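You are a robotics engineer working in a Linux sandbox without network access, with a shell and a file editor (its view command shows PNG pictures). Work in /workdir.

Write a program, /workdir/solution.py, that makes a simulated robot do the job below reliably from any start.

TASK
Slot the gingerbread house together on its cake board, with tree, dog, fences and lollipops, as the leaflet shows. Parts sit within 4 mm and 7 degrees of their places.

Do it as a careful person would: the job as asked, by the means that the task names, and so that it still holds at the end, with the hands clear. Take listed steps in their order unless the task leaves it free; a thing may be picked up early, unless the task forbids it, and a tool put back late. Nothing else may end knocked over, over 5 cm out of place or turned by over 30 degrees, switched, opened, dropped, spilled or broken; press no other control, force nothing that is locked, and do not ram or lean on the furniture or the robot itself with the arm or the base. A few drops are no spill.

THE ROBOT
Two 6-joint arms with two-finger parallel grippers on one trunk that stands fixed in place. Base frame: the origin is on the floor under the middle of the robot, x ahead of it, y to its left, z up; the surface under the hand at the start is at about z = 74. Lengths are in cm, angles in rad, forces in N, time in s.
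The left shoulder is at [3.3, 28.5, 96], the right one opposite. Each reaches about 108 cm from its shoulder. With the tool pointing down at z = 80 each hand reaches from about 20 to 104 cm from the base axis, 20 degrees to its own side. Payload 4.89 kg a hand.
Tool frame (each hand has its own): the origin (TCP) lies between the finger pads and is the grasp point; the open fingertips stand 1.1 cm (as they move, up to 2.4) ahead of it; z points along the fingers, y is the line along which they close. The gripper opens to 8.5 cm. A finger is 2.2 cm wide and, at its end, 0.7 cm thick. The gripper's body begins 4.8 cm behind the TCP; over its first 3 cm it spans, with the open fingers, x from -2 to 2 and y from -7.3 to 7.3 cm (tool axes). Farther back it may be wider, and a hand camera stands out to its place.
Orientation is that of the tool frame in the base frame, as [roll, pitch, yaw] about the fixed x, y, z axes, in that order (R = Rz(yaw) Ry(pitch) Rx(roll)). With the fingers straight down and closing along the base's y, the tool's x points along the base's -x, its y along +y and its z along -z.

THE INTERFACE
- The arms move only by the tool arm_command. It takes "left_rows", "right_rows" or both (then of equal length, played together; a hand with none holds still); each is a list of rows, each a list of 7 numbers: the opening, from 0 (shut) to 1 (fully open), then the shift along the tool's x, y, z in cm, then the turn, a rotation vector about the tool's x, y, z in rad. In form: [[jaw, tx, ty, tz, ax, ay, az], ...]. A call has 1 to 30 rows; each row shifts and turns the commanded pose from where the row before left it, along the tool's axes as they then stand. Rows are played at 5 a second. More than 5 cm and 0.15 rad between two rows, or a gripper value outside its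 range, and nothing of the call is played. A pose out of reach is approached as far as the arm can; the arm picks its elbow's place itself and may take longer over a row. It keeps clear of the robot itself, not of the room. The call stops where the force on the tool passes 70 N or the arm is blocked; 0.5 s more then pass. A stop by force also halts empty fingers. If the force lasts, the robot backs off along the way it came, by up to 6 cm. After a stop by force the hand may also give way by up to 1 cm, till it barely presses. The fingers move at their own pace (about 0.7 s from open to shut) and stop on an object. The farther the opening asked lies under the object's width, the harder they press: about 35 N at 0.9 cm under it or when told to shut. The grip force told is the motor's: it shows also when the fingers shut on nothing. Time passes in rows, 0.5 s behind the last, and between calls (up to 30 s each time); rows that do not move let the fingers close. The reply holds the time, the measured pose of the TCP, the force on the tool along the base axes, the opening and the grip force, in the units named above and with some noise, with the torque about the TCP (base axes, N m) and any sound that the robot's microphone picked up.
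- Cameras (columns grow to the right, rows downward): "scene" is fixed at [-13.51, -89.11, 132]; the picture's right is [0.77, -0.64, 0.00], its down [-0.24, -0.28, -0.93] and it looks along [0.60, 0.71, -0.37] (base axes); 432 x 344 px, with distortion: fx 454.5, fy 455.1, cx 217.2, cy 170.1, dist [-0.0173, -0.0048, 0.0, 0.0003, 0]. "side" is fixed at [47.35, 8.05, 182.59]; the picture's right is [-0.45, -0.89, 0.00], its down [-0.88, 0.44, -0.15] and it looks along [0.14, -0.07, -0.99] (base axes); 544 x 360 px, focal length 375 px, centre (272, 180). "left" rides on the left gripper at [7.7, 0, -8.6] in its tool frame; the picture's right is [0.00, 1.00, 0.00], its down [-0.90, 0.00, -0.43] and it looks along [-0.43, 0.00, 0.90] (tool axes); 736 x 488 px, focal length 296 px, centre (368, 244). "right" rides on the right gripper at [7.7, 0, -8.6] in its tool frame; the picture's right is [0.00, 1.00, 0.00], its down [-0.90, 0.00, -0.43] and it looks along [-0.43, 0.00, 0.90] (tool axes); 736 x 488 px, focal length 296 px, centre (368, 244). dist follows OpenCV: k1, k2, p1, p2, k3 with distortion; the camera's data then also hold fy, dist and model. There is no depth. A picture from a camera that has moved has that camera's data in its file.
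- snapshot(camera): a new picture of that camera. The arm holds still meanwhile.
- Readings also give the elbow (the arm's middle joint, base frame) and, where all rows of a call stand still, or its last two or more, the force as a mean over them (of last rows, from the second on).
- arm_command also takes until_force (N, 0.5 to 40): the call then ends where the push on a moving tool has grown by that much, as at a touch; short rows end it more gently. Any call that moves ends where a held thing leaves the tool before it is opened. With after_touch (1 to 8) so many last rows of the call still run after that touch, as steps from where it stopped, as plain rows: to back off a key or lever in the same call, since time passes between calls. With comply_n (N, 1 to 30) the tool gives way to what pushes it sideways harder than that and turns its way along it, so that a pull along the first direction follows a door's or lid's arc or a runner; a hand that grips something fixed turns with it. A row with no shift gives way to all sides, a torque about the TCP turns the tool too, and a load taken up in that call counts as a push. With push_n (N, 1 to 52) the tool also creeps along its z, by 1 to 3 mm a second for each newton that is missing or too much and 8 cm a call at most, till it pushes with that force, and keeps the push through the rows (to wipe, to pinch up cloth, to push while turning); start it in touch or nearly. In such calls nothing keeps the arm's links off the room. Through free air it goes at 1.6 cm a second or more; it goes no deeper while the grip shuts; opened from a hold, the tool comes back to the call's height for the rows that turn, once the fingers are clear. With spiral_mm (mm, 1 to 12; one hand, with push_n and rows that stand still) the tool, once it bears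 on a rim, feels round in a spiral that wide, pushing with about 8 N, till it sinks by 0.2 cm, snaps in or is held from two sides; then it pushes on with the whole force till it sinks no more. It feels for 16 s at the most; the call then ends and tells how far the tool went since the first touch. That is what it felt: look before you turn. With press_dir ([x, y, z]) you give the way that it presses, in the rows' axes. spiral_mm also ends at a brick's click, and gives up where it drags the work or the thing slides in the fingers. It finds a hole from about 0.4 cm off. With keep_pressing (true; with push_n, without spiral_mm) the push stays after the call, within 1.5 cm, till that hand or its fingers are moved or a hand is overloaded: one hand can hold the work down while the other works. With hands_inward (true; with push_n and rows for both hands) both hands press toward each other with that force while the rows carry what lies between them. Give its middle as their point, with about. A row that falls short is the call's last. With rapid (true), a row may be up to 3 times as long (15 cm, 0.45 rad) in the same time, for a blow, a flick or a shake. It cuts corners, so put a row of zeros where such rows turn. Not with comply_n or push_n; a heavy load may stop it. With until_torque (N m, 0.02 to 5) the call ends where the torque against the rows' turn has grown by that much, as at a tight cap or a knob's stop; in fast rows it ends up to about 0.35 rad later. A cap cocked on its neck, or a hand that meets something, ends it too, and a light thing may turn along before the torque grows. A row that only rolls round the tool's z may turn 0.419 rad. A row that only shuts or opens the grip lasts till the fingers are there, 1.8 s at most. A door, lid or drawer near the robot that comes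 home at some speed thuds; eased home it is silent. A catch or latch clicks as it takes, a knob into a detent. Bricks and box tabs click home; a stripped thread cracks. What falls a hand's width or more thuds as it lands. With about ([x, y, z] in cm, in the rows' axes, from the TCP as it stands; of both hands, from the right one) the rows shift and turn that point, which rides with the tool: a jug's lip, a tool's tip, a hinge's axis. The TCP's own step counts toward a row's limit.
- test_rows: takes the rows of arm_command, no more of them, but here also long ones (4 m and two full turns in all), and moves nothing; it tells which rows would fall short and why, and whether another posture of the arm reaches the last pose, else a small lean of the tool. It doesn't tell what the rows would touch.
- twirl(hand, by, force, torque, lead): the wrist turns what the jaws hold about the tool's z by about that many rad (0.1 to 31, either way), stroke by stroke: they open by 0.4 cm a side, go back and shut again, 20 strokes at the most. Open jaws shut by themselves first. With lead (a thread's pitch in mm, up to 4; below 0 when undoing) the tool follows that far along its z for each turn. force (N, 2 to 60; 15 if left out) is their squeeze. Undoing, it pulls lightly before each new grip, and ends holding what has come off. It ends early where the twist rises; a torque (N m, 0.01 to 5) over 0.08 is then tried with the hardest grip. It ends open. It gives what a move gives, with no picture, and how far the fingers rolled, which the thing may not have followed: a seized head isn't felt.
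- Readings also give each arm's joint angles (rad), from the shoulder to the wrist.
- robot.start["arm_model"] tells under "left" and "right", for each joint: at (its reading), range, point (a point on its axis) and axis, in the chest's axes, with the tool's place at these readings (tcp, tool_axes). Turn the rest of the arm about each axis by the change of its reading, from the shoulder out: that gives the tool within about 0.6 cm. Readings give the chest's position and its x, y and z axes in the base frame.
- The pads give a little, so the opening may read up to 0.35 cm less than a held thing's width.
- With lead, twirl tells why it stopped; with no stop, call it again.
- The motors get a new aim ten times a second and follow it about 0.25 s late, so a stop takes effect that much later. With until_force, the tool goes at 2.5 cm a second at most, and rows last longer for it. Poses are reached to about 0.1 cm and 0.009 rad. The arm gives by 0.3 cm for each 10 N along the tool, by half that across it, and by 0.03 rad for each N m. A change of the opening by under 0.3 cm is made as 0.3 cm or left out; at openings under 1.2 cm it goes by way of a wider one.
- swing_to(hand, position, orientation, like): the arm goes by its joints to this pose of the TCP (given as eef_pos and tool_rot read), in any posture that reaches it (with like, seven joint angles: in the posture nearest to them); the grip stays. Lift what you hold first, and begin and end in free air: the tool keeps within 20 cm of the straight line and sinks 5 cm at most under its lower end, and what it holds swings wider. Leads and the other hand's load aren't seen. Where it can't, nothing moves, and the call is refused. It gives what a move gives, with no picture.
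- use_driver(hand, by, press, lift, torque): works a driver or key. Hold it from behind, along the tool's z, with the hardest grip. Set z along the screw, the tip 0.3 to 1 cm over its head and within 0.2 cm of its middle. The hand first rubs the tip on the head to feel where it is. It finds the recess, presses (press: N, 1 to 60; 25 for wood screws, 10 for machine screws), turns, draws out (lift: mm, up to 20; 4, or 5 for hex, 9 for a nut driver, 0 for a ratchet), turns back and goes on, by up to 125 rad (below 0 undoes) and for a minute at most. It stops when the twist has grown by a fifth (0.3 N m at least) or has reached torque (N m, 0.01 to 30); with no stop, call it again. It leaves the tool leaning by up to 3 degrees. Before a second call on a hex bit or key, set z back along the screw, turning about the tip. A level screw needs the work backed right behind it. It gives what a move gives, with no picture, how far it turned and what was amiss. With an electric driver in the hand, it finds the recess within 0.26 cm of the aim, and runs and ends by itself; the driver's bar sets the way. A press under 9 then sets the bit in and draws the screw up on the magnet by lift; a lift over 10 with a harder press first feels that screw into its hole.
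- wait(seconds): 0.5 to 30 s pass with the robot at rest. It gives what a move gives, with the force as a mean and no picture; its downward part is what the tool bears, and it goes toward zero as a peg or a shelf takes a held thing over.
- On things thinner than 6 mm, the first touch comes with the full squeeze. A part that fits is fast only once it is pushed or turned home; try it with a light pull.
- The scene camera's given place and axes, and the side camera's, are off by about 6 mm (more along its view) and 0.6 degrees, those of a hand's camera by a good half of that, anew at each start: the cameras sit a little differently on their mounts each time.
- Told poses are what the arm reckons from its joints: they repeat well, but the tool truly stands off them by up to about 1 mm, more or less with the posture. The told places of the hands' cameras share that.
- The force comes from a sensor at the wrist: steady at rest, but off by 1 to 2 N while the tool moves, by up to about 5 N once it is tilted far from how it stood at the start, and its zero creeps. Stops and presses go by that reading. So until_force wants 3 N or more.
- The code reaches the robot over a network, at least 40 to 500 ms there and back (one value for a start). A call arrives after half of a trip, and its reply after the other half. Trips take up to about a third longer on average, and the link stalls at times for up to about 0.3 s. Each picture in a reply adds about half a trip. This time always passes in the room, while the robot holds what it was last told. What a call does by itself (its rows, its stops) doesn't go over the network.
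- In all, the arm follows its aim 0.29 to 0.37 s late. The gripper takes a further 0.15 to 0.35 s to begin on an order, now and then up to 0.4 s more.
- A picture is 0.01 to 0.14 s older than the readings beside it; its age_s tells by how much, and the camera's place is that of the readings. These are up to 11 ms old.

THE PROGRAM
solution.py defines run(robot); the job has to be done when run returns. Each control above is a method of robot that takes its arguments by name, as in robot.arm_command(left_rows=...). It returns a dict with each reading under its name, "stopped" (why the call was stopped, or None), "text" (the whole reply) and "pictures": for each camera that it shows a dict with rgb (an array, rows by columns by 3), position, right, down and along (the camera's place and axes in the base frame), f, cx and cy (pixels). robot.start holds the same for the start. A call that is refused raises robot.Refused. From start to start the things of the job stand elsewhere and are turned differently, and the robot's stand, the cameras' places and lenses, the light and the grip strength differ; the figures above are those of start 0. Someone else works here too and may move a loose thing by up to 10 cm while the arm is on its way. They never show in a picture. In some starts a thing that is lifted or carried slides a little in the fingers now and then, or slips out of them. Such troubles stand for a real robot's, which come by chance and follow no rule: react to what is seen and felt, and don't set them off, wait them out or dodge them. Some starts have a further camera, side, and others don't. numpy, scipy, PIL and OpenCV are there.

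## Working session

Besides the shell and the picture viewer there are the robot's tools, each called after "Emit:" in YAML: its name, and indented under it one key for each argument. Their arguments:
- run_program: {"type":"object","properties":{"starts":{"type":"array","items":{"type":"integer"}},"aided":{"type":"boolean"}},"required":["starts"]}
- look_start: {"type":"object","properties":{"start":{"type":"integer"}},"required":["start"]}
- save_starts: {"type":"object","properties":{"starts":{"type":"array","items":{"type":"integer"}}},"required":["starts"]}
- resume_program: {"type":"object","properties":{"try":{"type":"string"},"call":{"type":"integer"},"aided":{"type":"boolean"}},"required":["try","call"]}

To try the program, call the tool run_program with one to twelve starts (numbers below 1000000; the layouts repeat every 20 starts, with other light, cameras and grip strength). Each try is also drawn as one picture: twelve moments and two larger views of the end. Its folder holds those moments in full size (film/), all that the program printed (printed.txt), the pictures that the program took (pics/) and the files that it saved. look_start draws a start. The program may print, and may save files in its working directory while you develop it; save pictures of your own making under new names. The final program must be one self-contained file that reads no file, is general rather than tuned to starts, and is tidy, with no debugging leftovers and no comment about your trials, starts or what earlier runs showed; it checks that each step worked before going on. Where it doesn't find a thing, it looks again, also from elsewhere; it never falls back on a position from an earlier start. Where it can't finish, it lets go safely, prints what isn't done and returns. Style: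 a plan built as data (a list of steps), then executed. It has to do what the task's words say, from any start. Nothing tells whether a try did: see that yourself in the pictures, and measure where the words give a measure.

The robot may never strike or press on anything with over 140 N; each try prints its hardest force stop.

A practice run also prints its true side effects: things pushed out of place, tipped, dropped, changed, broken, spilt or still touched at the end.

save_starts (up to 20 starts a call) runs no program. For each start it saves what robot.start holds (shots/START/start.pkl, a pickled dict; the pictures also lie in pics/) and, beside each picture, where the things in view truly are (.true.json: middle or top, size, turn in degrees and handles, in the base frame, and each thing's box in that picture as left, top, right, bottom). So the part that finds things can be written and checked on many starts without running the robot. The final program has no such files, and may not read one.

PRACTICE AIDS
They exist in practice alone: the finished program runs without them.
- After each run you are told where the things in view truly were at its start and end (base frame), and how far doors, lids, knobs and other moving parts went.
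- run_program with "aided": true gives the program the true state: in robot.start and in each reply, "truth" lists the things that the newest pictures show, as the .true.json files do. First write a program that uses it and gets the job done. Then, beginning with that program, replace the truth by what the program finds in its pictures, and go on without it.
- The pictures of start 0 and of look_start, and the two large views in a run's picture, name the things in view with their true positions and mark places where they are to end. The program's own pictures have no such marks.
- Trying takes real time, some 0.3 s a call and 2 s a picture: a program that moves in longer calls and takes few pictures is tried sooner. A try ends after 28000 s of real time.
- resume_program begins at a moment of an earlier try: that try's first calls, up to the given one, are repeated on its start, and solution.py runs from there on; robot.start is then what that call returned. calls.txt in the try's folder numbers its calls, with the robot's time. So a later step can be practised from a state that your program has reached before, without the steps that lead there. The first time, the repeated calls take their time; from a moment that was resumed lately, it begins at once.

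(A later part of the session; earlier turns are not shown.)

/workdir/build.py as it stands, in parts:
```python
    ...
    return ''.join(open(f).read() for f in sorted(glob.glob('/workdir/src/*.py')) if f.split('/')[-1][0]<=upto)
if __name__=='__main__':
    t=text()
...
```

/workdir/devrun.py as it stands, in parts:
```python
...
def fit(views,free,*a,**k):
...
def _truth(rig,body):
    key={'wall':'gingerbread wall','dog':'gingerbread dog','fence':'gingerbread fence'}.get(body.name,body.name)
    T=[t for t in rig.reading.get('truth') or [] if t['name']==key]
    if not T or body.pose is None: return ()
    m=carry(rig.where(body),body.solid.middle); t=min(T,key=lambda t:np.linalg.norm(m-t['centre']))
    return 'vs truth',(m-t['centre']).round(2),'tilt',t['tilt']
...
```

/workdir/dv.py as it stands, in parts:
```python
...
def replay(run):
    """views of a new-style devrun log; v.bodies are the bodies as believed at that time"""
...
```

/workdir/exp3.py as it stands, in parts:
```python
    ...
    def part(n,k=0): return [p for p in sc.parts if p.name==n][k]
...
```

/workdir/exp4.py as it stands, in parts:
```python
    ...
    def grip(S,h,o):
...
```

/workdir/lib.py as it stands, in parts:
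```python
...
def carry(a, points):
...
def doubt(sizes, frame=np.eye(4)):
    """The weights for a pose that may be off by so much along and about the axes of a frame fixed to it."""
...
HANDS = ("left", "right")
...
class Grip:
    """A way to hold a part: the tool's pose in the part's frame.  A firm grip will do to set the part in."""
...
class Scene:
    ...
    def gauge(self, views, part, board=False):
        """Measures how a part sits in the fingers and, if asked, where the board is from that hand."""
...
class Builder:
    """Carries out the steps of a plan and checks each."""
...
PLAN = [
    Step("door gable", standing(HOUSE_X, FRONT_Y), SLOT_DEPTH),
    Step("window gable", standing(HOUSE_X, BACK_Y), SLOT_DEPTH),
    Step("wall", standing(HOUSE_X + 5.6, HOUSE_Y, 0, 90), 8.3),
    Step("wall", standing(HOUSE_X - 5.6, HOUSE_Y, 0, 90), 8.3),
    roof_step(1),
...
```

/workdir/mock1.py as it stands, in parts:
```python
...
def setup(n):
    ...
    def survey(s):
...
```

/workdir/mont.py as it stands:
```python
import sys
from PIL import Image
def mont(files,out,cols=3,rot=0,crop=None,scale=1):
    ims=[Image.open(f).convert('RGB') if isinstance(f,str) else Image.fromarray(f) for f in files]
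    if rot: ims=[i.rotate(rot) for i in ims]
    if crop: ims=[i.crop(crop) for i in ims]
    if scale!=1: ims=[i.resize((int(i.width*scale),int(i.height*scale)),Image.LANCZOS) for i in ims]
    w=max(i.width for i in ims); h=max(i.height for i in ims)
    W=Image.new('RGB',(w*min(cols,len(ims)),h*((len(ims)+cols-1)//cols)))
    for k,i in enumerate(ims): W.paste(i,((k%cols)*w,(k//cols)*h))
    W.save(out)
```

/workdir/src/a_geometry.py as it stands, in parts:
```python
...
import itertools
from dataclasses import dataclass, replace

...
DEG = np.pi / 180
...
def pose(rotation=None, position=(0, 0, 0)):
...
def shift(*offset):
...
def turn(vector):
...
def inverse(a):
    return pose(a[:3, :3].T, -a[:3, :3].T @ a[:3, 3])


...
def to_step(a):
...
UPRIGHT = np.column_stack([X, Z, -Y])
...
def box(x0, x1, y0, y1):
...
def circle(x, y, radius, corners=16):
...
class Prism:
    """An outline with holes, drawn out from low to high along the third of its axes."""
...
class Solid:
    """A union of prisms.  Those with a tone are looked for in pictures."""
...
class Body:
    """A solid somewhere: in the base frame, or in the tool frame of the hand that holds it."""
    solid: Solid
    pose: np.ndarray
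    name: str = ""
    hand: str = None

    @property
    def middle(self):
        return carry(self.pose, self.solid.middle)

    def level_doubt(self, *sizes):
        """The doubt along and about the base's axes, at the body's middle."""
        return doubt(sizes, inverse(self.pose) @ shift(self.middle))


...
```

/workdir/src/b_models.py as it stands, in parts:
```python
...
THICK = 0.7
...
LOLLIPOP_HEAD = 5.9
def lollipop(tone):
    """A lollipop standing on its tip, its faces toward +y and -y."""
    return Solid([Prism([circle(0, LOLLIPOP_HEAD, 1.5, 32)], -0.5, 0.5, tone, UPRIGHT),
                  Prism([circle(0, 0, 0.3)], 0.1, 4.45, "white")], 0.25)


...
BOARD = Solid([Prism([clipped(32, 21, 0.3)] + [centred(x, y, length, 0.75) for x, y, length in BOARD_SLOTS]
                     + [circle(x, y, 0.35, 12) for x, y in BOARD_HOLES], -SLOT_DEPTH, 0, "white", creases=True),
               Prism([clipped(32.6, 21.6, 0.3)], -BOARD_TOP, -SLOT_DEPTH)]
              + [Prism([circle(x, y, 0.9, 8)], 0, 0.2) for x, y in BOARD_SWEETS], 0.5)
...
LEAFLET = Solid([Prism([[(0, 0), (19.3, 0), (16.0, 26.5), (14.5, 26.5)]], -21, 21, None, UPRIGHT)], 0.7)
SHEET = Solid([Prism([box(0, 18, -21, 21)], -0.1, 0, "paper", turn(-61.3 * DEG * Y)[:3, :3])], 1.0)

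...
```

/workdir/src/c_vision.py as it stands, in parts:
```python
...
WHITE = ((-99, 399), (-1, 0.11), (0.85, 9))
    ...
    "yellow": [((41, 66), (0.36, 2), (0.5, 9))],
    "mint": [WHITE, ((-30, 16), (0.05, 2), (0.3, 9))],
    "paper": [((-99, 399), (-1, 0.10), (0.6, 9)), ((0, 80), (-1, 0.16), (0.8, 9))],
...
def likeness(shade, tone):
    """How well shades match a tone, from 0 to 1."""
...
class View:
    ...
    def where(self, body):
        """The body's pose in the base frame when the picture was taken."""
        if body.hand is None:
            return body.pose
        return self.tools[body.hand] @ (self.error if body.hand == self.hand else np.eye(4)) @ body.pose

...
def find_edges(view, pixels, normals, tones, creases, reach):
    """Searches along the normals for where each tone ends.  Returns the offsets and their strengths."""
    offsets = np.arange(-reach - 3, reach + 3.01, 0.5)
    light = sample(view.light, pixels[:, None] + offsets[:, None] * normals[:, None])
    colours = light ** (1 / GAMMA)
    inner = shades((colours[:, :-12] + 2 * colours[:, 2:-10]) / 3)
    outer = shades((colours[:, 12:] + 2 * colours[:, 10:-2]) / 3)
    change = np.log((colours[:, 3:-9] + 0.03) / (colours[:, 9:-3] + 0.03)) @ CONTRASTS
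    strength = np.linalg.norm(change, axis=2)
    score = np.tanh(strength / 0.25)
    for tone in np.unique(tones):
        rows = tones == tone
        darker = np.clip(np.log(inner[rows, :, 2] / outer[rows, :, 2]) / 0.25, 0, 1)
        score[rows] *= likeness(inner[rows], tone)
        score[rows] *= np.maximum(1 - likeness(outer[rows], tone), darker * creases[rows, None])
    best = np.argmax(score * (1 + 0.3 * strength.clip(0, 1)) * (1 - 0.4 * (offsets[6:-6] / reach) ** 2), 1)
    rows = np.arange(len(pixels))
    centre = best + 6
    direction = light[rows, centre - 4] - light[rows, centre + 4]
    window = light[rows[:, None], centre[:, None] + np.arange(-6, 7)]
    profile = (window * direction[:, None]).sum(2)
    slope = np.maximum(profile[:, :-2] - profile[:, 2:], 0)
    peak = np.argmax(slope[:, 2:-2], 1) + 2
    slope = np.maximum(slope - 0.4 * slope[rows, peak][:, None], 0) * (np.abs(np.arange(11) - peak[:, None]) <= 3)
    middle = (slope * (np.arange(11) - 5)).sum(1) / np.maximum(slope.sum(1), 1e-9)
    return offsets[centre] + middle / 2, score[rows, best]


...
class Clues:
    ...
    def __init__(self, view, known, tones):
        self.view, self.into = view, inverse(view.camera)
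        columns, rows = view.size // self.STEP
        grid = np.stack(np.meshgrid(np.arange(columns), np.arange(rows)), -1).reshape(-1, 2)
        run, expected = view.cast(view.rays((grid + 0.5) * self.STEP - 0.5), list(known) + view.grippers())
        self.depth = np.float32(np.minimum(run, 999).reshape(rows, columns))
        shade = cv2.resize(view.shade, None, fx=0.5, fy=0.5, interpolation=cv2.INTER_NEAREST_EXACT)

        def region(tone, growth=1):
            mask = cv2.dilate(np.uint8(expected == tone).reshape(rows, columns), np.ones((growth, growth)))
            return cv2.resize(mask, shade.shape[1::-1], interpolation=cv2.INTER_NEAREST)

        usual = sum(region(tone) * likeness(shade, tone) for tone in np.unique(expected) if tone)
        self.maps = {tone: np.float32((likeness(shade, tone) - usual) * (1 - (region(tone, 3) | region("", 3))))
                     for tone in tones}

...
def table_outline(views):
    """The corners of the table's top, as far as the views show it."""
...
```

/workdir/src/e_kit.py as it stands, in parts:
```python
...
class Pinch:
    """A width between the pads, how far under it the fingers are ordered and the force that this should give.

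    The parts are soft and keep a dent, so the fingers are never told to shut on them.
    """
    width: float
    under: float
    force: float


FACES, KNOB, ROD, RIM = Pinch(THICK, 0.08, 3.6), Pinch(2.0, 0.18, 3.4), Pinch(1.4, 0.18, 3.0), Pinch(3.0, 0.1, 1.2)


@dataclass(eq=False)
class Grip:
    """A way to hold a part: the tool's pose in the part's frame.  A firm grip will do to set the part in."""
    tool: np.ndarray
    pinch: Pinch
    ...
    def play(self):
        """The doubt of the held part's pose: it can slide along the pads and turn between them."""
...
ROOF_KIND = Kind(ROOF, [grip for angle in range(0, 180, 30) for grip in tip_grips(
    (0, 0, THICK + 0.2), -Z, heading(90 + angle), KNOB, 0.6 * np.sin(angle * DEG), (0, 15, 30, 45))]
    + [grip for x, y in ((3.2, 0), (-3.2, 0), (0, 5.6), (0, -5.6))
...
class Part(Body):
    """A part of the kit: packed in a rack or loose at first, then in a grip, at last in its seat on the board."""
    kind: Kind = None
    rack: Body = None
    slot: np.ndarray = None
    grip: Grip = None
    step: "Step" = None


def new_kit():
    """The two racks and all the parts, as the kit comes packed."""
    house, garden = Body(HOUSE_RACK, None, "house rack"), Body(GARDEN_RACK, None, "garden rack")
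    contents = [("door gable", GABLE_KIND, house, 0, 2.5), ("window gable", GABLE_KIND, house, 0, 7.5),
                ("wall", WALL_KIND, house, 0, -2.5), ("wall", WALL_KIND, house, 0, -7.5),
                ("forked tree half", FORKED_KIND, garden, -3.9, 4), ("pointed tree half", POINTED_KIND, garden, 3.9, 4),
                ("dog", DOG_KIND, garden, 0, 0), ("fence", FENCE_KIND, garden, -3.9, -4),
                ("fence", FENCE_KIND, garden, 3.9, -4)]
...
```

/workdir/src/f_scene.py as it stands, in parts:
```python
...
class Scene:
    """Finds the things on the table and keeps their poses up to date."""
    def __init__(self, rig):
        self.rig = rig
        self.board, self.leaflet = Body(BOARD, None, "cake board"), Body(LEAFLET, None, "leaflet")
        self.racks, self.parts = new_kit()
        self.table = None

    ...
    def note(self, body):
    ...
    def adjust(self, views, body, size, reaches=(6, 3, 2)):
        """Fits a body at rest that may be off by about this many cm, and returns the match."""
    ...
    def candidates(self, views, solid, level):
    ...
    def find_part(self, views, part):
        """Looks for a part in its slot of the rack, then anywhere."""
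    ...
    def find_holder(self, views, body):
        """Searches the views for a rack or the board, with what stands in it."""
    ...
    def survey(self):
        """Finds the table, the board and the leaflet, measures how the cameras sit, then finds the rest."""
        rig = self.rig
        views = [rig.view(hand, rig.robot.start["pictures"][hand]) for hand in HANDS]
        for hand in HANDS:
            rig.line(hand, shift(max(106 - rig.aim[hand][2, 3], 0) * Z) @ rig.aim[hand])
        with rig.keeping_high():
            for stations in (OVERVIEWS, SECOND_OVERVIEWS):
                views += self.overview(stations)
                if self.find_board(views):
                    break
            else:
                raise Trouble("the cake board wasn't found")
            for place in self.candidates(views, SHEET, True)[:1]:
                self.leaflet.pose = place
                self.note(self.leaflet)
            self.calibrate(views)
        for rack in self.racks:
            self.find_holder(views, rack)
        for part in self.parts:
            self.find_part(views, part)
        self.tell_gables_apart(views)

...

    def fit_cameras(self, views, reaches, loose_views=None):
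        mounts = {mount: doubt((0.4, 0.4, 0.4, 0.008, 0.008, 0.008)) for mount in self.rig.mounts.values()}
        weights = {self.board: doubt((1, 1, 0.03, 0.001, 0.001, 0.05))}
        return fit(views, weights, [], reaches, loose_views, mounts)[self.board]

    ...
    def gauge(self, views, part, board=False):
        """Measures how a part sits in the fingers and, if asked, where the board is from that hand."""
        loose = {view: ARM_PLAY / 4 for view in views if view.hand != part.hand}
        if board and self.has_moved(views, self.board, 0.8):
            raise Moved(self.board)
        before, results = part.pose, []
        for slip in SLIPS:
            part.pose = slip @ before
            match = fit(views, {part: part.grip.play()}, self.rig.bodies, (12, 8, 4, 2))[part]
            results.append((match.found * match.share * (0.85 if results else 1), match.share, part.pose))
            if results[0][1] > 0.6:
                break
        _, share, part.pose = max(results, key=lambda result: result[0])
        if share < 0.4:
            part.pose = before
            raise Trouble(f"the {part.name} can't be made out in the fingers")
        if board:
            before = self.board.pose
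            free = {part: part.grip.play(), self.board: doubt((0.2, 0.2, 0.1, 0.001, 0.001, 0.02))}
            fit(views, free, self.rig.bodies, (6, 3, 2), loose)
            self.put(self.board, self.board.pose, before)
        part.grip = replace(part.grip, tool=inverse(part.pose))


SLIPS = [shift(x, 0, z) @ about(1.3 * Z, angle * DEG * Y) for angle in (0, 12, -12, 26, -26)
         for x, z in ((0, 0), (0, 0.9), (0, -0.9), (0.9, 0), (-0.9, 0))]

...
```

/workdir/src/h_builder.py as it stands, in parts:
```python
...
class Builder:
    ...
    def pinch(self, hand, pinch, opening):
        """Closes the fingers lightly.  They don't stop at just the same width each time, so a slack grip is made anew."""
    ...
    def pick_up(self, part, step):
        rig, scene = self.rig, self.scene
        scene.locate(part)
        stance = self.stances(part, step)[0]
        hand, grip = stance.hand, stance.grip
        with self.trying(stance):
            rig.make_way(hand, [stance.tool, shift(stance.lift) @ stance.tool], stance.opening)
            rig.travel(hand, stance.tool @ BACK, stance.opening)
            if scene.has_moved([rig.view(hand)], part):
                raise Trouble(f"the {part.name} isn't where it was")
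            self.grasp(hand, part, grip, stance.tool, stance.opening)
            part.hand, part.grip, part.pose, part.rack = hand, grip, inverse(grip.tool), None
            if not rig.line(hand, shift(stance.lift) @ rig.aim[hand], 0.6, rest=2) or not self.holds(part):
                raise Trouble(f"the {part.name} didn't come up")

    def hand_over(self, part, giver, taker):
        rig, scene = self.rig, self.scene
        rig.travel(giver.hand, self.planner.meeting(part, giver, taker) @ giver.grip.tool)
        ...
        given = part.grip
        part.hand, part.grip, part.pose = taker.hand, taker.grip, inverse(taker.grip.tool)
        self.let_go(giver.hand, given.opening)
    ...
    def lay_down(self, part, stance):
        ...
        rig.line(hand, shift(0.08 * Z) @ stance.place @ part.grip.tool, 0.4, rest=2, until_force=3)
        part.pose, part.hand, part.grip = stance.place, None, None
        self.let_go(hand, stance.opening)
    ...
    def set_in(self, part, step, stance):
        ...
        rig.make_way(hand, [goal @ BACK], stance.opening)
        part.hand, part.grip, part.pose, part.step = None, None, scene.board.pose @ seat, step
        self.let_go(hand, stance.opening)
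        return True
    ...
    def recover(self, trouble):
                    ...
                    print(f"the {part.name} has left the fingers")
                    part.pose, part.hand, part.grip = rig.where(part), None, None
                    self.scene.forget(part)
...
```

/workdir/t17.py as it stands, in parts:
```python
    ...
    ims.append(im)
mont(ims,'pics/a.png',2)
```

```bash
cd /workdir && python3 - <<'EOF'
import re
def sub(f,a,b,n=1):
    s=open('src/'+f).read(); assert s.count(a)>=1,(f,a); assert n is None or s.count(a)==n,(f,a,s.count(a)); open('src/'+f,'w').write(s.replace(a,b))
sub('a_geometry.py','''    return pose(a[:3, :3].T, -a[:3, :3].T @ a[:3, 3])''','''    return np.linalg.inv(a)''')
sub('a_geometry.py','''    """A solid somewhere: in the base frame, or in the tool frame of the hand that holds it."""
    solid: Solid
    pose: np.ndarray
    name: str = ""
    hand: str = None
''','''    """A solid somewhere: in the base frame, or in the tool frame of the hand that holds it.

    Between the fingers a soft thing is squashed to a share of its size.
    """
    solid: Solid
    pose: np.ndarray
    name: str = ""
    hand: str = None
    squash: float = field(default=1.0, kw_only=True)
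''')
sub('a_geometry.py','from dataclasses import dataclass, replace','from dataclasses import dataclass, field, replace')
sub('c_vision.py','''        return self.tools[body.hand] @ (self.error if body.hand == self.hand else np.eye(4)) @ body.pose''',
'''        tool = self.tools[body.hand] @ (self.error if body.hand == self.hand else np.eye(4))
        return tool * (1, body.squash, 1, 1) @ body.pose''')
sub('b_models.py','''    return Solid([Prism([circle(0, LOLLIPOP_HEAD, 1.5, 32)], -0.5, 0.5, tone, UPRIGHT),
                  Prism([circle(0, 0, 0.3)], 0.1, 4.45, "white")], 0.25)''','''    return Solid([Prism([circle(0, LOLLIPOP_HEAD, 1.48, 32)], -0.4, 0.4, tone, UPRIGHT),
                  Prism([circle(0, 0, 0.3)], 0.0, 4.45, "stem"),
                  Prism([circle(0, LOLLIPOP_HEAD, 1.0, 8)], -0.5, 0.5, None, UPRIGHT)], 0.25)''')
sub('b_models.py','''SHEET = Solid([Prism([box(0, 18, -21, 21)], -0.1, 0, "paper", turn(-61.3 * DEG * Y)[:3, :3])], 1.0)''',
'''SHEET = Solid([Prism([box(0, 30.2, -21, 21)], -0.1, 0, "paper", turn(-61.3 * DEG * Y)[:3, :3])], 1.0)''')
sub('c_vision.py','''    "mint": [WHITE,''','''    "stem": [((-99, 399), (-1, 0.11), (0.7, 9)), ((15, 80), (-1, 0.22), (0.7, 9)), ((175, 260), (-1, 0.25), (0.6, 9))],
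    "mint": [WHITE,''')
sub('c_vision.py','''        score[rows] *= np.maximum(1 - likeness(outer[rows], tone), darker * creases[rows, None])''',
'''        if tone != "stem":
            score[rows] *= np.maximum(1 - likeness(outer[rows], tone), darker * creases[rows, None])''')
sub('c_vision.py','''        usual = sum(region(tone) * likeness(shade, tone) for tone in np.unique(expected) if tone)
        self.maps = {tone: np.float32((likeness(shade, tone) - usual) * (1 - (region(tone, 3) | region("", 3))))
                     for tone in tones}''','''        def showing(tone):
            return likeness(shade, tone) * (cv2.dilate(likeness(shade, "red"), np.ones((9, 9))) if tone == "mint" else 1)

        usual = sum(region(tone) * likeness(shade, tone) for tone in np.unique(expected) if tone)
        self.maps = {tone: np.float32((showing(tone) - usual) * (1 - (region(tone, 3) | region("", 3)))) for tone in tones}''')
sub('e_kit.py','''    The parts are soft and keep a dent, so the fingers are never told to shut on them.
    """
    width: float
    under: float
    force: float


FACES, KNOB, ROD, RIM = Pinch(THICK, 0.08, 3.6), Pinch(2.0, 0.18, 3.4), Pinch(1.4, 0.18, 3.0), Pinch(3.0, 0.1, 1.2)
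''','''    The parts are soft and keep a dent, so the fingers are never told to shut on them.
    `squashes` are the shares of its size that a part may have in this pinch, the likeliest first.
    """
    width: float
    under: float
    force: float
    squashes: tuple = (1.0,)


FACES = Pinch(THICK, 0.08, 3.6)
KNOB = Pinch(2.0, 0.18, 3.4, (0.96, 0.98, 0.97, 0.95, 0.94, 0.93))
ROD = Pinch(1.4, 0.18, 3.0, (0.96,))
RIM = Pinch(3.0, 0.1, 1.2, (0.985,))
''')
sub('e_kit.py','KNOB, 0.6 * np.sin(angle * DEG), (0, 15, 30, 45))]','KNOB, 0.8 * abs(np.cos(angle * DEG)), (0, 15, 30, 45))]')
sub('e_kit.py','''    step: "Step" = None

''','''    step: "Step" = None

    def take(self, hand, grip):
        self.hand, self.grip, self.rack = hand, grip, None
        self.pose, self.squash = inverse(grip.tool), grip.pinch.squashes[0]

    def leave(self, place):
        self.hand, self.grip, self.pose, self.squash = None, None, place, 1.0

''')
sub('h_builder.py','part.hand, part.grip, part.pose, part.rack = hand, grip, inverse(grip.tool), None','part.take(hand, grip)')
sub('h_builder.py','part.hand, part.grip, part.pose = taker.hand, taker.grip, inverse(taker.grip.tool)','part.take(taker.hand, taker.grip)')
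sub('h_builder.py','part.pose, part.hand, part.grip = stance.place, None, None','part.leave(stance.place)')
sub('h_builder.py','''        part.hand, part.grip, part.pose, part.step = None, None, scene.board.pose @ seat, step
''','''        part.leave(scene.board.pose @ seat)
        part.step = step
''')
sub('h_builder.py','part.pose, part.hand, part.grip = rig.where(part), None, None','part.leave(rig.where(part))',2)
sub('f_scene.py','''        before, results = part.pose, []
        for slip in SLIPS:
            part.pose = slip @ before
            match = fit(views, {part: part.grip.play()}, self.rig.bodies, (12, 8, 4, 2))[part]
            results.append((match.found * match.share * (0.85 if results else 1), match.share, part.pose))
            if results[0][1] > 0.6:
                break
        _, share, part.pose = max(results, key=lambda result: result[0])
''','''        before, results = part.pose, []

        def attempt(guess, squash, favour):
            part.pose, part.squash = guess, squash
            match = fit(views, {part: part.grip.play()}, self.rig.bodies, (12, 8, 4, 2))[part]
            results.append((match.found * match.share * favour, match.share, part.pose, squash))
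            return max(results, key=lambda result: result[0])[1:]

        share, guess, squash = attempt(before, part.squash, 1.3)
        for slip in SLIPS if share < 0.65 else ():
            share, guess, squash = attempt(slip @ before, squash, 1)
        favour = 1.3 if guess is results[0][2] else 1
        for squash in part.grip.pinch.squashes[1:]:
            attempt(guess, squash, favour)
        _, share, part.pose, part.squash = max(results, key=lambda result: result[0])
''')
sub('f_scene.py','''         for x, z in ((0, 0), (0, 0.9), (0, -0.9), (0.9, 0), (-0.9, 0))]''','''         for x, z in ((0, 0), (0, 0.9), (0, -0.9), (0.9, 0), (-0.9, 0))][1:]''')
sub('f_scene.py','''            for place in self.candidates(views, SHEET, True)[:1]:
                self.leaflet.pose = place
                self.note(self.leaflet)
''','''            self.find_leaflet(views)
''')
sub('f_scene.py','''    def fit_cameras(self''','''    def find_leaflet(self, views):
        """Fits the sheet's edges; its stand, which is white as well, may have drawn the guesses back."""
        sheet, results = Body(SHEET, None), []
        for guess, forward in itertools.product(self.candidates(views, SHEET, True)[:3], (0, -3, -6, 3)):
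            sheet.pose = guess @ shift(forward * X)
            weights = {sheet: sheet.level_doubt(3, 3, 0.05, 0.002, 0.002, 0.1)}
            results.append((fit(views, weights, [self.board], (24, 16, 8, 4, 2))[sheet].found, sheet.pose))
        if results:
            self.leaflet.pose = max(results, key=lambda result: result[0])[1]
            self.note(self.leaflet)

    def fit_cameras(self''')
EOF
python3 build.py devrun.py
cat > t18.py <<'EOF'
import sys
from dv import *
def scene_for(V,k):
    sc=Scene.__new__(Scene); sc.rig=type('R',(),{})(); sc.board,sc.leaflet=Body(BOARD,V[k].all[0].pose,'cake board'),Body(LEAFLET,None,'leaflet')
    sc.racks,sc.parts=new_kit(); sc.rig.bodies=[sc.board]; return sc
def tr(V,body):
    key={'wall':'gingerbread wall','dog':'gingerbread dog','fence':'gingerbread fence'}.get(body.name,body.name)
    T=[t for n in range(20) for t in V[n].log['truth'] or [] if t['name']==key]
    if not T or body.pose is None: return None
    t=min(T,key=lambda t:np.linalg.norm(body.middle-t['centre'])); return (body.middle-t['centre']).round(2),t['tilt']
if __name__=='__main__':
  for run in sys.argv[1:]:
    V,M=replay(run); sc=scene_for(V,21); vs=V[0:20]; t0=time.time()
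    sc.table=table_outline(vs[:10]); sc.find_leaflet(vs[:10]); print(run,'leaflet',sc.leaflet.middle,np.degrees(to_step(sc.leaflet.pose)[5]).round(1),tr(V,sc.leaflet),round(time.time()-t0))
    for r in sc.racks: sc.find_holder(vs,r)
    for p in sc.parts:
        ok=sc.find_part(vs,p)
        if p.kind.loose or not ok: print('  ',p.name,ok,tr(V,p),p.pose[2,:3] if ok else '',sc.adjust(vs,p,.1) if ok else '')
    print(time.time()-t0)
EOF
python3 t18.py 018_start5 018_start0 & python3 t18.py 016_start4 017_start8; wait
```

```text
018_start5 leaflet [94.071  4.844 87.405] -3.4 (array([ 0.17, -0.06,  0.11]), 0) 4
   roof panel True (array([-0.05,  0.05, -0.02]), 0) [0. 0. 1.] Match(expected=1118, found=964)
   roof panel True (array([-0.08,  0.06, -0.01]), 0) [ 0. -0.  1.] Match(expected=482, found=441)
   red lollipop True (array([-0.07, -0.04, -0.01]), 90) [-0.  1. -0.] Match(expected=743, found=612)
   yellow lollipop True (array([-0.09, -0.13,  0.01]), 90) [-0. -1. -0.] Match(expected=388, found=290)
   peppermint stick True (array([-0.01, -0.03,  0.02]), 0) [ 0.245 -0.001 -0.97 ] Match(expected=1157, found=930)
60.34638047218323
018_start0 leaflet [103.457   8.702  87.355] -0.2 None 4
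   roof panel True (array([ 0.08,  0.1 , -0.03]), 0) [-0.    -0.001  1.   ] Match(expected=1160, found=1012)
   roof panel True (array([-0.02,  0.02, -0.02]), 0) [-0. -0.  1.] Match(expected=1042, found=953)
   red lollipop True (array([ 0.02, -0.  ,  0.07]), 90) [ 0.025 -0.997 -0.069] Match(expected=1058, found=886)
   yellow lollipop True (array([0.04, 0.02, 0.02]), 78) [ 0.979 -0.034  0.201] Match(expected=1194, found=979)
   peppermint stick True (array([ 0.03, -0.04,  0.03]), 9) [-0.997 -0.001 -0.076] Match(expected=449, found=343)
57.32865858078003Traceback (most recent call last):
  File "/workdir/t18.py", line 13, in <module>
    V,M=replay(run); sc=scene_for(V,21); vs=V[0:20]; t0=time.time()
                        ~~~~~~~~~^^^^^^
  File "/workdir/t18.py", line 4, in scene_for
    sc=Scene.__new__(Scene); sc.rig=type('R',(),{})(); sc.board,sc.leaflet=Body(BOARD,V[k].all[0].pose,'cake board'),Body(LEAFLET,None,'leaflet')
                                                                                      ~^^^
  File "/workdir/dv.py", line 119, in __getitem__
    l=L[k]; h=l['hand']; assert h in files[k]
      ~^^^
IndexError: list index out of range
```

```bash
cd /workdir && cat > t19.py <<'EOF'
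from dv import *
from t18 import scene_for
def test(run,ids,pinch,name):
    V,M=replay(run); vs=V[ids]; w=V[ids[-1]]; sc=scene_for(V,21)
    b=[b for b in w.bodies if b.hand][0]; kind=[p for p in sc.parts if p.name==b.name][0]
    kind.take(b.hand,Grip(inverse(b.pose),pinch,0,pinch is FACES,True))
    sc.rig.bodies=[x for x in w.bodies if x is not b]+[kind]; sc.board=w.all[0]; p0=kind.pose
    t0=time.time()
    try: sc.gauge(vs,kind)
    except Trouble as e: print(e)
    q=kind.pose; m=fit(vs,{kind:doubt([1e-4]*6)},sc.rig.bodies,(2,))[kind]
    W=w.tools[b.hand]@q; mid=carry(W,kind.solid.middle)
    t=min([t for t in w.log['truth'] if name in t['name']],key=lambda t:np.linalg.norm(mid-t['centre']))
    s=to_step(inverse(p0)@q)
    print(ids,m,round(m.share,2),kind.squash,s[:3].round(2),np.degrees(s[3:]).round(1),'err',(mid-t['centre']).round(2),'tilt',round(np.degrees(np.arccos(W[2,2])),1),t['tilt'],round(time.time()-t0,1))
for ids in ([63,64],[65,66,67],[78,79,80],[81,82],[83,84,85]): test('018_start0',ids,KNOB,'roof')
for ids in ([158,159,160],[161,162,163],[164,165],[167,168,169],[171,172,173]): test('018_start0',ids,RIM,'red')
EOF
python3 t19.py; grep -n -A3 "gauge pepper" runs/018_start0/trace.txt | cut -c1-150; grep -A40 "carry_out roof" runs/018_start5/trace.txt | grep "fit.*roof\|vs truth\|width" | cut -c1-150 | head -30
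```

```text
[63, 64] Match(expected=183, found=127) 0.69 0.96 [0.16 0.02 0.14] [-0.   0.3 -0.1] err [ 0.09  0.06 -0.12] tilt 35.1 35 0.3
[65, 66, 67] Match(expected=284, found=236) 0.83 0.96 [-0.08  0.05 -0.48] [0.1 6.9 0.1] err [-0.04  0.12 -0.01] tilt 34.1 34 0.3
[78, 79, 80] Match(expected=201, found=167) 0.83 0.96 [-0.11  0.   -0.04] [-0.1 -0.6  0.5] err [-0.16 -0.08  0.11] tilt 34.3 32 0.4
[81, 82] Match(expected=127, found=118) 0.93 0.96 [-0.1  -0.06  0.21] [-0.9  0.5  0.1] err [ 0.06 -0.04  0.03] tilt 35.5 35 0.3
[83, 84, 85] Match(expected=229, found=197) 0.86 0.96 [-0.51 -0.    0.45] [ 0.5 -0.1  0.1] err [-0.05  0.01 -0.09] tilt 35.2 35 0.4
[158, 159, 160] Match(expected=218, found=173) 0.79 0.985 [ 0.17 -0.19 -0.08] [-0.3  0.   5. ] err [-0.    0.09  0.  ] tilt 0.5 1 0.1
[161, 162, 163] Match(expected=219, found=181) 0.83 0.985 [-0.09 -0.04  0.01] [-1.7  0.8 -0.9] err [ 0.01  0.09 -0.01] tilt 1.9 2 0.1
[164, 165] Match(expected=113, found=91) 0.81 0.985 [-0.15  0.04  0.15] [0.8 0.1 0.7] err [0.   0.11 0.  ] tilt 0.6 0 0.1
[167, 168, 169] Match(expected=223, found=185) 0.83 0.985 [-0.35 -1.39  0.28] [-11.8   2.6  -3.3] err [ 0.03  0.09 -0.01] tilt 14.5 14 0.1
[171, 172, 173] Match(expected=130, found=76) 0.58 0.985 [0.28 0.2  0.11] [-0.9 -2.8  2.7] err [ 0.06  0.01 -0.18] tilt 3.1 1 1.3
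620:[461]   gauge peppermint stick
621-[461]    has_moved cake board
622-[461]     fit [96, 97, 98] cake board 446/448=1.00 [-0.02 0.04 0.03][ 0. 0. -0.]
623-[461]     -> False
--
636:[477]   gauge peppermint stick
637-[477]    fit [99, 100] peppermint stick 100/130=0.77 [-0.09 0.  0.01][ 0.3 0.7 -0.1]
638-[477]    -> vs truth [ 0.03  0.03 -0.12] tilt 9
639-[479]   -> True
[296]   fit [60, 61] roof panel 231/252=0.92 [ 0.01 -0.08 -0.15][ 0.3 -1.8 0. ]
[296]   fit [60, 61] roof panel 231/253=0.91 [ 0.02 -0.  -0.02][ 0. -0. -0.]
[296]   -> [47.67 26.72 75.28] vs truth [-0.13  0.02 -0.02] tilt 0
[298]   fit [62] roof panel 94/109=0.86 [ 0.2  0.05 -0.07][0.3 1.7 0.1]
[300]   -> width 1.99 grip 5.4 [-0.7 -0.5  1.4]
[311]    fit [63, 64, 65] roof panel 106/235=0.45 [-0.06 0.05 0.13][-1.1 -1.1 1.5]
[311]    fit [63, 64, 65] roof panel 116/230=0.50 [-0.  0.04 0.84][ 0.4 -3.  1.2]
[311]    fit [63, 64, 65] roof panel 142/236=0.60 [-0.06 0.15 -0.73][-0.2 -0.6 0.4]
[311]    fit [63, 64, 65] roof panel 129/228=0.57 [ 0.35 0.  -0.17][ 0.1 0.4 -0.4]
[311]    fit [63, 64, 65] roof panel 91/233=0.39 [-0.83 0.  0.03][-1.9 -1.1 -0.9]
[311]    fit [63, 64, 65] roof panel 132/230=0.57 [-0.05 0.01 -0.22][ -0. -11.6 -0.4]
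[311]    fit [63, 64, 65] roof panel 83/240=0.35 [ 0.32 -0.  0.78][-1. -6.2 0.4]
[311]    fit [63, 64, 65] roof panel 115/233=0.49 [ 0.14 0.03 -1.02][ 0.6 -10.5 -1.2]
[311]    fit [63, 64, 65] roof panel 134/230=0.58 [ 0.77 0.  -0.06][ 0.1 -11.2 -0.5]
[311]    fit [63, 64, 65] roof panel 85/241=0.35 [-0.35 -0.01 -0.21][-1.1 -8.  0.4]
[311]    fit [63, 64, 65] roof panel 125/230=0.54 [-0.44 0.06 0.01][-0.  8.7 1. ]
[311]    fit [63, 64, 65] roof panel 98/227=0.43 [ 0.04 -0.01 0.67][-0.3 2.2 0.6]
[311]    fit [63, 64, 65] roof panel 130/234=0.56 [-0.64 0.1 -0.7 ][-0.4 10.8 0.8]
[311]    fit [63, 64, 65] roof panel 110/236=0.47 [ 0.4  0.06 -0.03][-0.9 10.7 1.3]
[311]    fit [63, 64, 65] roof panel 59/231=0.26 [ 0.03 -0.  0.39][-0.  0.1 -0.3]
[311]    fit [63, 64, 65] roof panel 33/230=0.14 [-0.1  0.01 0.3 ][ 0.4 -1.8 1.3]
[311]    fit [63, 64, 65] roof panel 78/240=0.33 [ 0.61 -0.01 0.89][ -1. -20.  0.3]
[311]    fit [63, 64, 65] roof panel 51/231=0.22 [-0.01 0.01 -0.2 ][ 0.3 0.6 -0.5]
[311]    fit [63, 64, 65] roof panel 132/230=0.57 [ 1.23 -0.  0.18][ 0.2 -25.1 -0.6]
[311]    fit [63, 64, 65] roof panel 29/236=0.12 [ 0.04 0.  -0.18][-0.  2.6 0.2]
[311]    fit [63, 64, 65] roof panel 29/215=0.13 [-0.53 0.01 0.04][0.1 1. 0.8]
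[311]    fit [63, 64, 65] roof panel 63/215=0.29 [-0.34 -0.01 -0.16][-0.3 4.3 0.9]
[348]   fit [70, 71] roof panel 241/256=0.94 [ 0.01 -0.04 -0.07][ 0.1 -0.2 0. ]
[348]   fit [70, 71] roof panel 242/256=0.95 [ 0.01 0.  -0.01][ 0. -0. -0.]
[348]   -> [ 44.55 -32.77  75.29] vs truth [-0.05  0.03 -0.01] tilt 0
```

```bash
cd /workdir && cat mock1.py && (timeout 570 python3 mock1.py 1 2 3 4 5 > m0.txt 2>&1 & timeout 570 python3 mock1.py 10 12 16 19 7 > m1.txt 2>&1; wait; cut -c1-170 m0.txt m1.txt)
```

```text
import sys,time,lib
from mock0 import *
from dv import truth_bodies
def setup(n):
    robot=Mock(n); T=robot.start['truth']
    def survey(s):
        B=truth_bodies(T); s.board.pose=B['cake board'].pose; s.racks[0].pose=B['garden rack'].pose; s.racks[1].pose=B['house rack'].pose
        s.leaflet.pose=B['leaflet'].pose if 'leaflet' in B else shift(max(96,s.board.pose[0,3]+31),s.board.pose[1,3],74)@turn(np.pi*0*Z)@shift(-9.65,0,0)
        s.table=cv2.convexHull(np.float32([(40,-62),(40,62),(125,62),(125,-62)]))
        roofs=[B['roof panel'].pose,B["roof panel'"].pose]
        s.rig.bodies=[s.board,s.leaflet]+s.racks
        for p in s.parts:
            if p.rack: p.pose=p.rack.pose@p.slot
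            elif 'roof' in p.name: p.pose=roofs.pop()
            s.rig.bodies+=[p]*(p.pose is not None)
        for p in s.parts:
            if p.pose is None:
                t=[t for t in T if t['name']==p.name][0]; best=[]
                for yaw in (0,180,90,270):
                    for sg in (1,-1):
                        if 'stick' in p.name:
                            if yaw%180: continue
                            P=shift(t['centre'])@turn((t['yaw']+yaw)*DEG*Z)@turn(sg*t['tilt']*DEG*X)
                        else:
                            if yaw%180: continue
                            P=shift(t['centre'])@turn((t['yaw']+yaw)*DEG*Z)@turn(sg*t['tilt']*DEG*X)@shift(0,0,-3.7)
                        best.append((min(min(clearance(p.solid,P,b.solid,b.pose,.0) for b in s.rig.bodies),carry(P,p.solid.skin)[:,2].min()-74),len(best),P))
                p.pose=max(best)[2]; s.rig.bodies.append(p)
    Scene.survey=survey
    Scene.choose=lambda *a,**k:True
    Scene.has_moved=lambda *a,**k:False
    Scene.adjust=lambda *a,**k:Match(100,100)
    Scene.gauge=lambda *a,**k:None
    Builder.holds=lambda *a:True
    Builder.pinch=lambda s,h,p,o:s.rig.set_opening(h,p.width) or True
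    return robot
def desc(s): return f"{s.hand[0]}{'' if s.place is None else '/%d'%np.degrees(np.arccos(-s.tool[2,2].clip(-1,1)))}:{s.cost:.1f}+{s.crowding or 0:.1f}"
old=Builder.stances
def stances(s,part,step):
    c=old(s,part,step)
    if not part.hand and (len(c)>2 or c[0].hand!=c[1].hand or sum(x.cost+(x.crowding or 0) for x in c)>3.5): print(f' {part.name[:6]}[',' '.join(map(desc,c)),']',end='',sep='')
    return c
Builder.stances=stances
if __name__=='__main__':
    for n in map(int,sys.argv[1:]):
        t=time.time(); robot=setup(n); lib.ATTEMPTS=4; print('START',n,end=''); run(robot); print(f'calls {robot.calls} pics {robot.pics} sim {robot.r["time"]:.0f} cpu {time.time()-t:.0f}',flush=True)
START 1 pepper[r/0:0.1+1.7 r/0:0.0+1.7] red lo[r/54:2.1+1.9 r/36:1.4+0.0] yellow[l/36:1.6+1.9 l/56:2.7+0.0]The gingerbread house is finished.
calls 493 pics 142 sim 1148 cpu 112
START 2 red lo[r/0:1.0+1.9 l/40:1.9+0.0] yellow[r/25:1.5+1.9 l/40:2.2+0.0]The gingerbread house is finished.
calls 502 pics 150 sim 1155 cpu 113
START 3 red lo[r/36:2.2+1.9 r/63:3.9+0.0]yellow lollipop: no grip takes the yellow lollipop to its seat
yellow lollipop: no grip takes the yellow lollipop to its seat
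yellow lollipop: no grip takes the yellow lollipop to its seat
yellow lollipop: no grip takes the yellow lollipop to its seat
Stopping: the yellow lollipop can't be set in
Not done: yellow lollipop
calls 455 pics 129 sim 1011 cpu 107
START 4 red lo[l/36:1.1+2.1 l/54:2.2+0.0]yellow lollipop: no grip takes the yellow lollipop to its seat
yellow lollipop: no grip takes the yellow lollipop to its seat
yellow lollipop: no grip takes the yellow lollipop to its seat
yellow lollipop: no grip takes the yellow lollipop to its seat
Stopping: the yellow lollipop can't be set in
Not done: yellow lollipop
calls 455 pics 138 sim 1029 cpu 110
START 5roof panel: the left hand finds no clear way
 red lo[l/36:1.3+1.9 l/54:2.2+0.0]red lollipop: the left hand finds no clear way
 red lo[l/25:1.0+1.9 l/65:2.9+0.0]red lollipop: the left hand finds no clear way
 red lo[l/36:1.5+1.9 l/56:3.0+0.0]red lollipop: the left hand finds no clear way
 red lo[l/36:1.7+1.9 l/56:2.9+0.0]red lollipop: the left hand finds no clear way
Stopping: the red lollipop can't be set in
Not done: red lollipop, yellow lollipop
calls 438 pics 130 sim 1001 cpu 125
START 10 pepper[r/14:0.5+1.3 r/15:0.5+1.5]red lollipop: no grip takes the red lollipop to its seat
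red lollipop: no grip takes the red lollipop to its seat
red lollipop: no grip takes the red lollipop to its seat
red lollipop: no grip takes the red lollipop to its seat
Stopping: the red lollipop can't be set in
Not done: red lollipop, yellow lollipop
calls 428 pics 128 sim 987 cpu 88
START 12wall: no grip takes the wall to its seat
wall: no grip takes the wall to its seat
wall: no grip takes the wall to its seat
wall: no grip takes the wall to its seat
Stopping: the wall can't be set in
Not done: wall, wall, roof panel, roof panel, peppermint stick, forked tree half, pointed tree half, dog, fence, fence, red lollipop, yellow lollipop
calls 66 pics 27 sim 179 cpu 28
START 16red lollipop: no grip takes the red lollipop to its seat
red lollipop: no grip takes the red lollipop to its seat
red lollipop: no grip takes the red lollipop to its seat
red lollipop: no grip takes the red lollipop to its seat
Stopping: the red lollipop can't be set in
Not done: red lollipop, yellow lollipop
calls 424 pics 128 sim 941 cpu 83
START 19 pointe[r/11:1.1+0.0 r/11:1.5+1.8] red lo[r/0:1.2+1.9 l/39:1.8+0.0] yellow[r/45:1.7+1.9 r/45:1.6+0.0]The gingerbread house is finished.
calls 494 pics 147 sim 1149 cpu 105
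START 7 pointe[r/11:1.1+0.0 r/12:1.7+1.8] red lo[r/45:1.7+1.9 r/45:1.5+0.0] yellow[r/25:1.6+1.9 l/40:2.1+0.0]The gingerbread house is finished.
calls 479 pics 144 sim 1105 cpu 104
```

```bash
cd /workdir && cat > mock2.py <<'EOF'
from mock1 import *
from mont import mont
def state(n,upto):
    robot=setup(n); b=Builder(robot,PLAN); b.scene.survey()
    for st in PLAN[:upto]:
        p=[p for p in b.scene.parts if p.name==st.part and p.step is None][0]; p.rack=None; p.pose=b.scene.board.pose@st.seat; p.step=st
    return b
def topdown(b,s=4):
    im=np.full((int(80*s),int(110*s),3),255,np.uint8); P=lambda p:np.c_[(55-p[:,1])*s,(115-p[:,0])*s].astype(int)
    for h in HANDS:
        c=P(b.rig.arms[h].base[None])[0]; cv2.circle(im,tuple(map(int,c)),int(89*s),(200,200,255),1)
    for x in b.rig.bodies:
        c=(220,0,0) if 'red' in x.name else (200,170,0) if 'yellow' in x.name else (200,0,200) if 'pepp' in x.name else (140,80,20) if isinstance(x,Part) else (90,90,90)
        for p in P(carry(x.pose,x.solid.skin)): cv2.circle(im,tuple(map(int,p)),0,c,-1)
    return im
if __name__=='__main__':
    ims=[]
    for n in range(20):
        b=state(n,0); im=topdown(b); 
        for k,st in enumerate(PLAN):
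            p=[p for p in b.scene.parts if p.name==st.part][0]
            for q in carry(b.scene.board.pose@st.seat,p.solid.skin)[::2]: cv2.circle(im,(int((55-q[1])*4),int((115-q[0])*4)),0,(0,150,0),-1)
        cv2.putText(im,str(n),(5,20),0,.7,(0,0,0),2); ims.append(im)
    mont(ims,'pics/a.png',4)
EOF
python3 mock2.py
```

```text
(no output)
```

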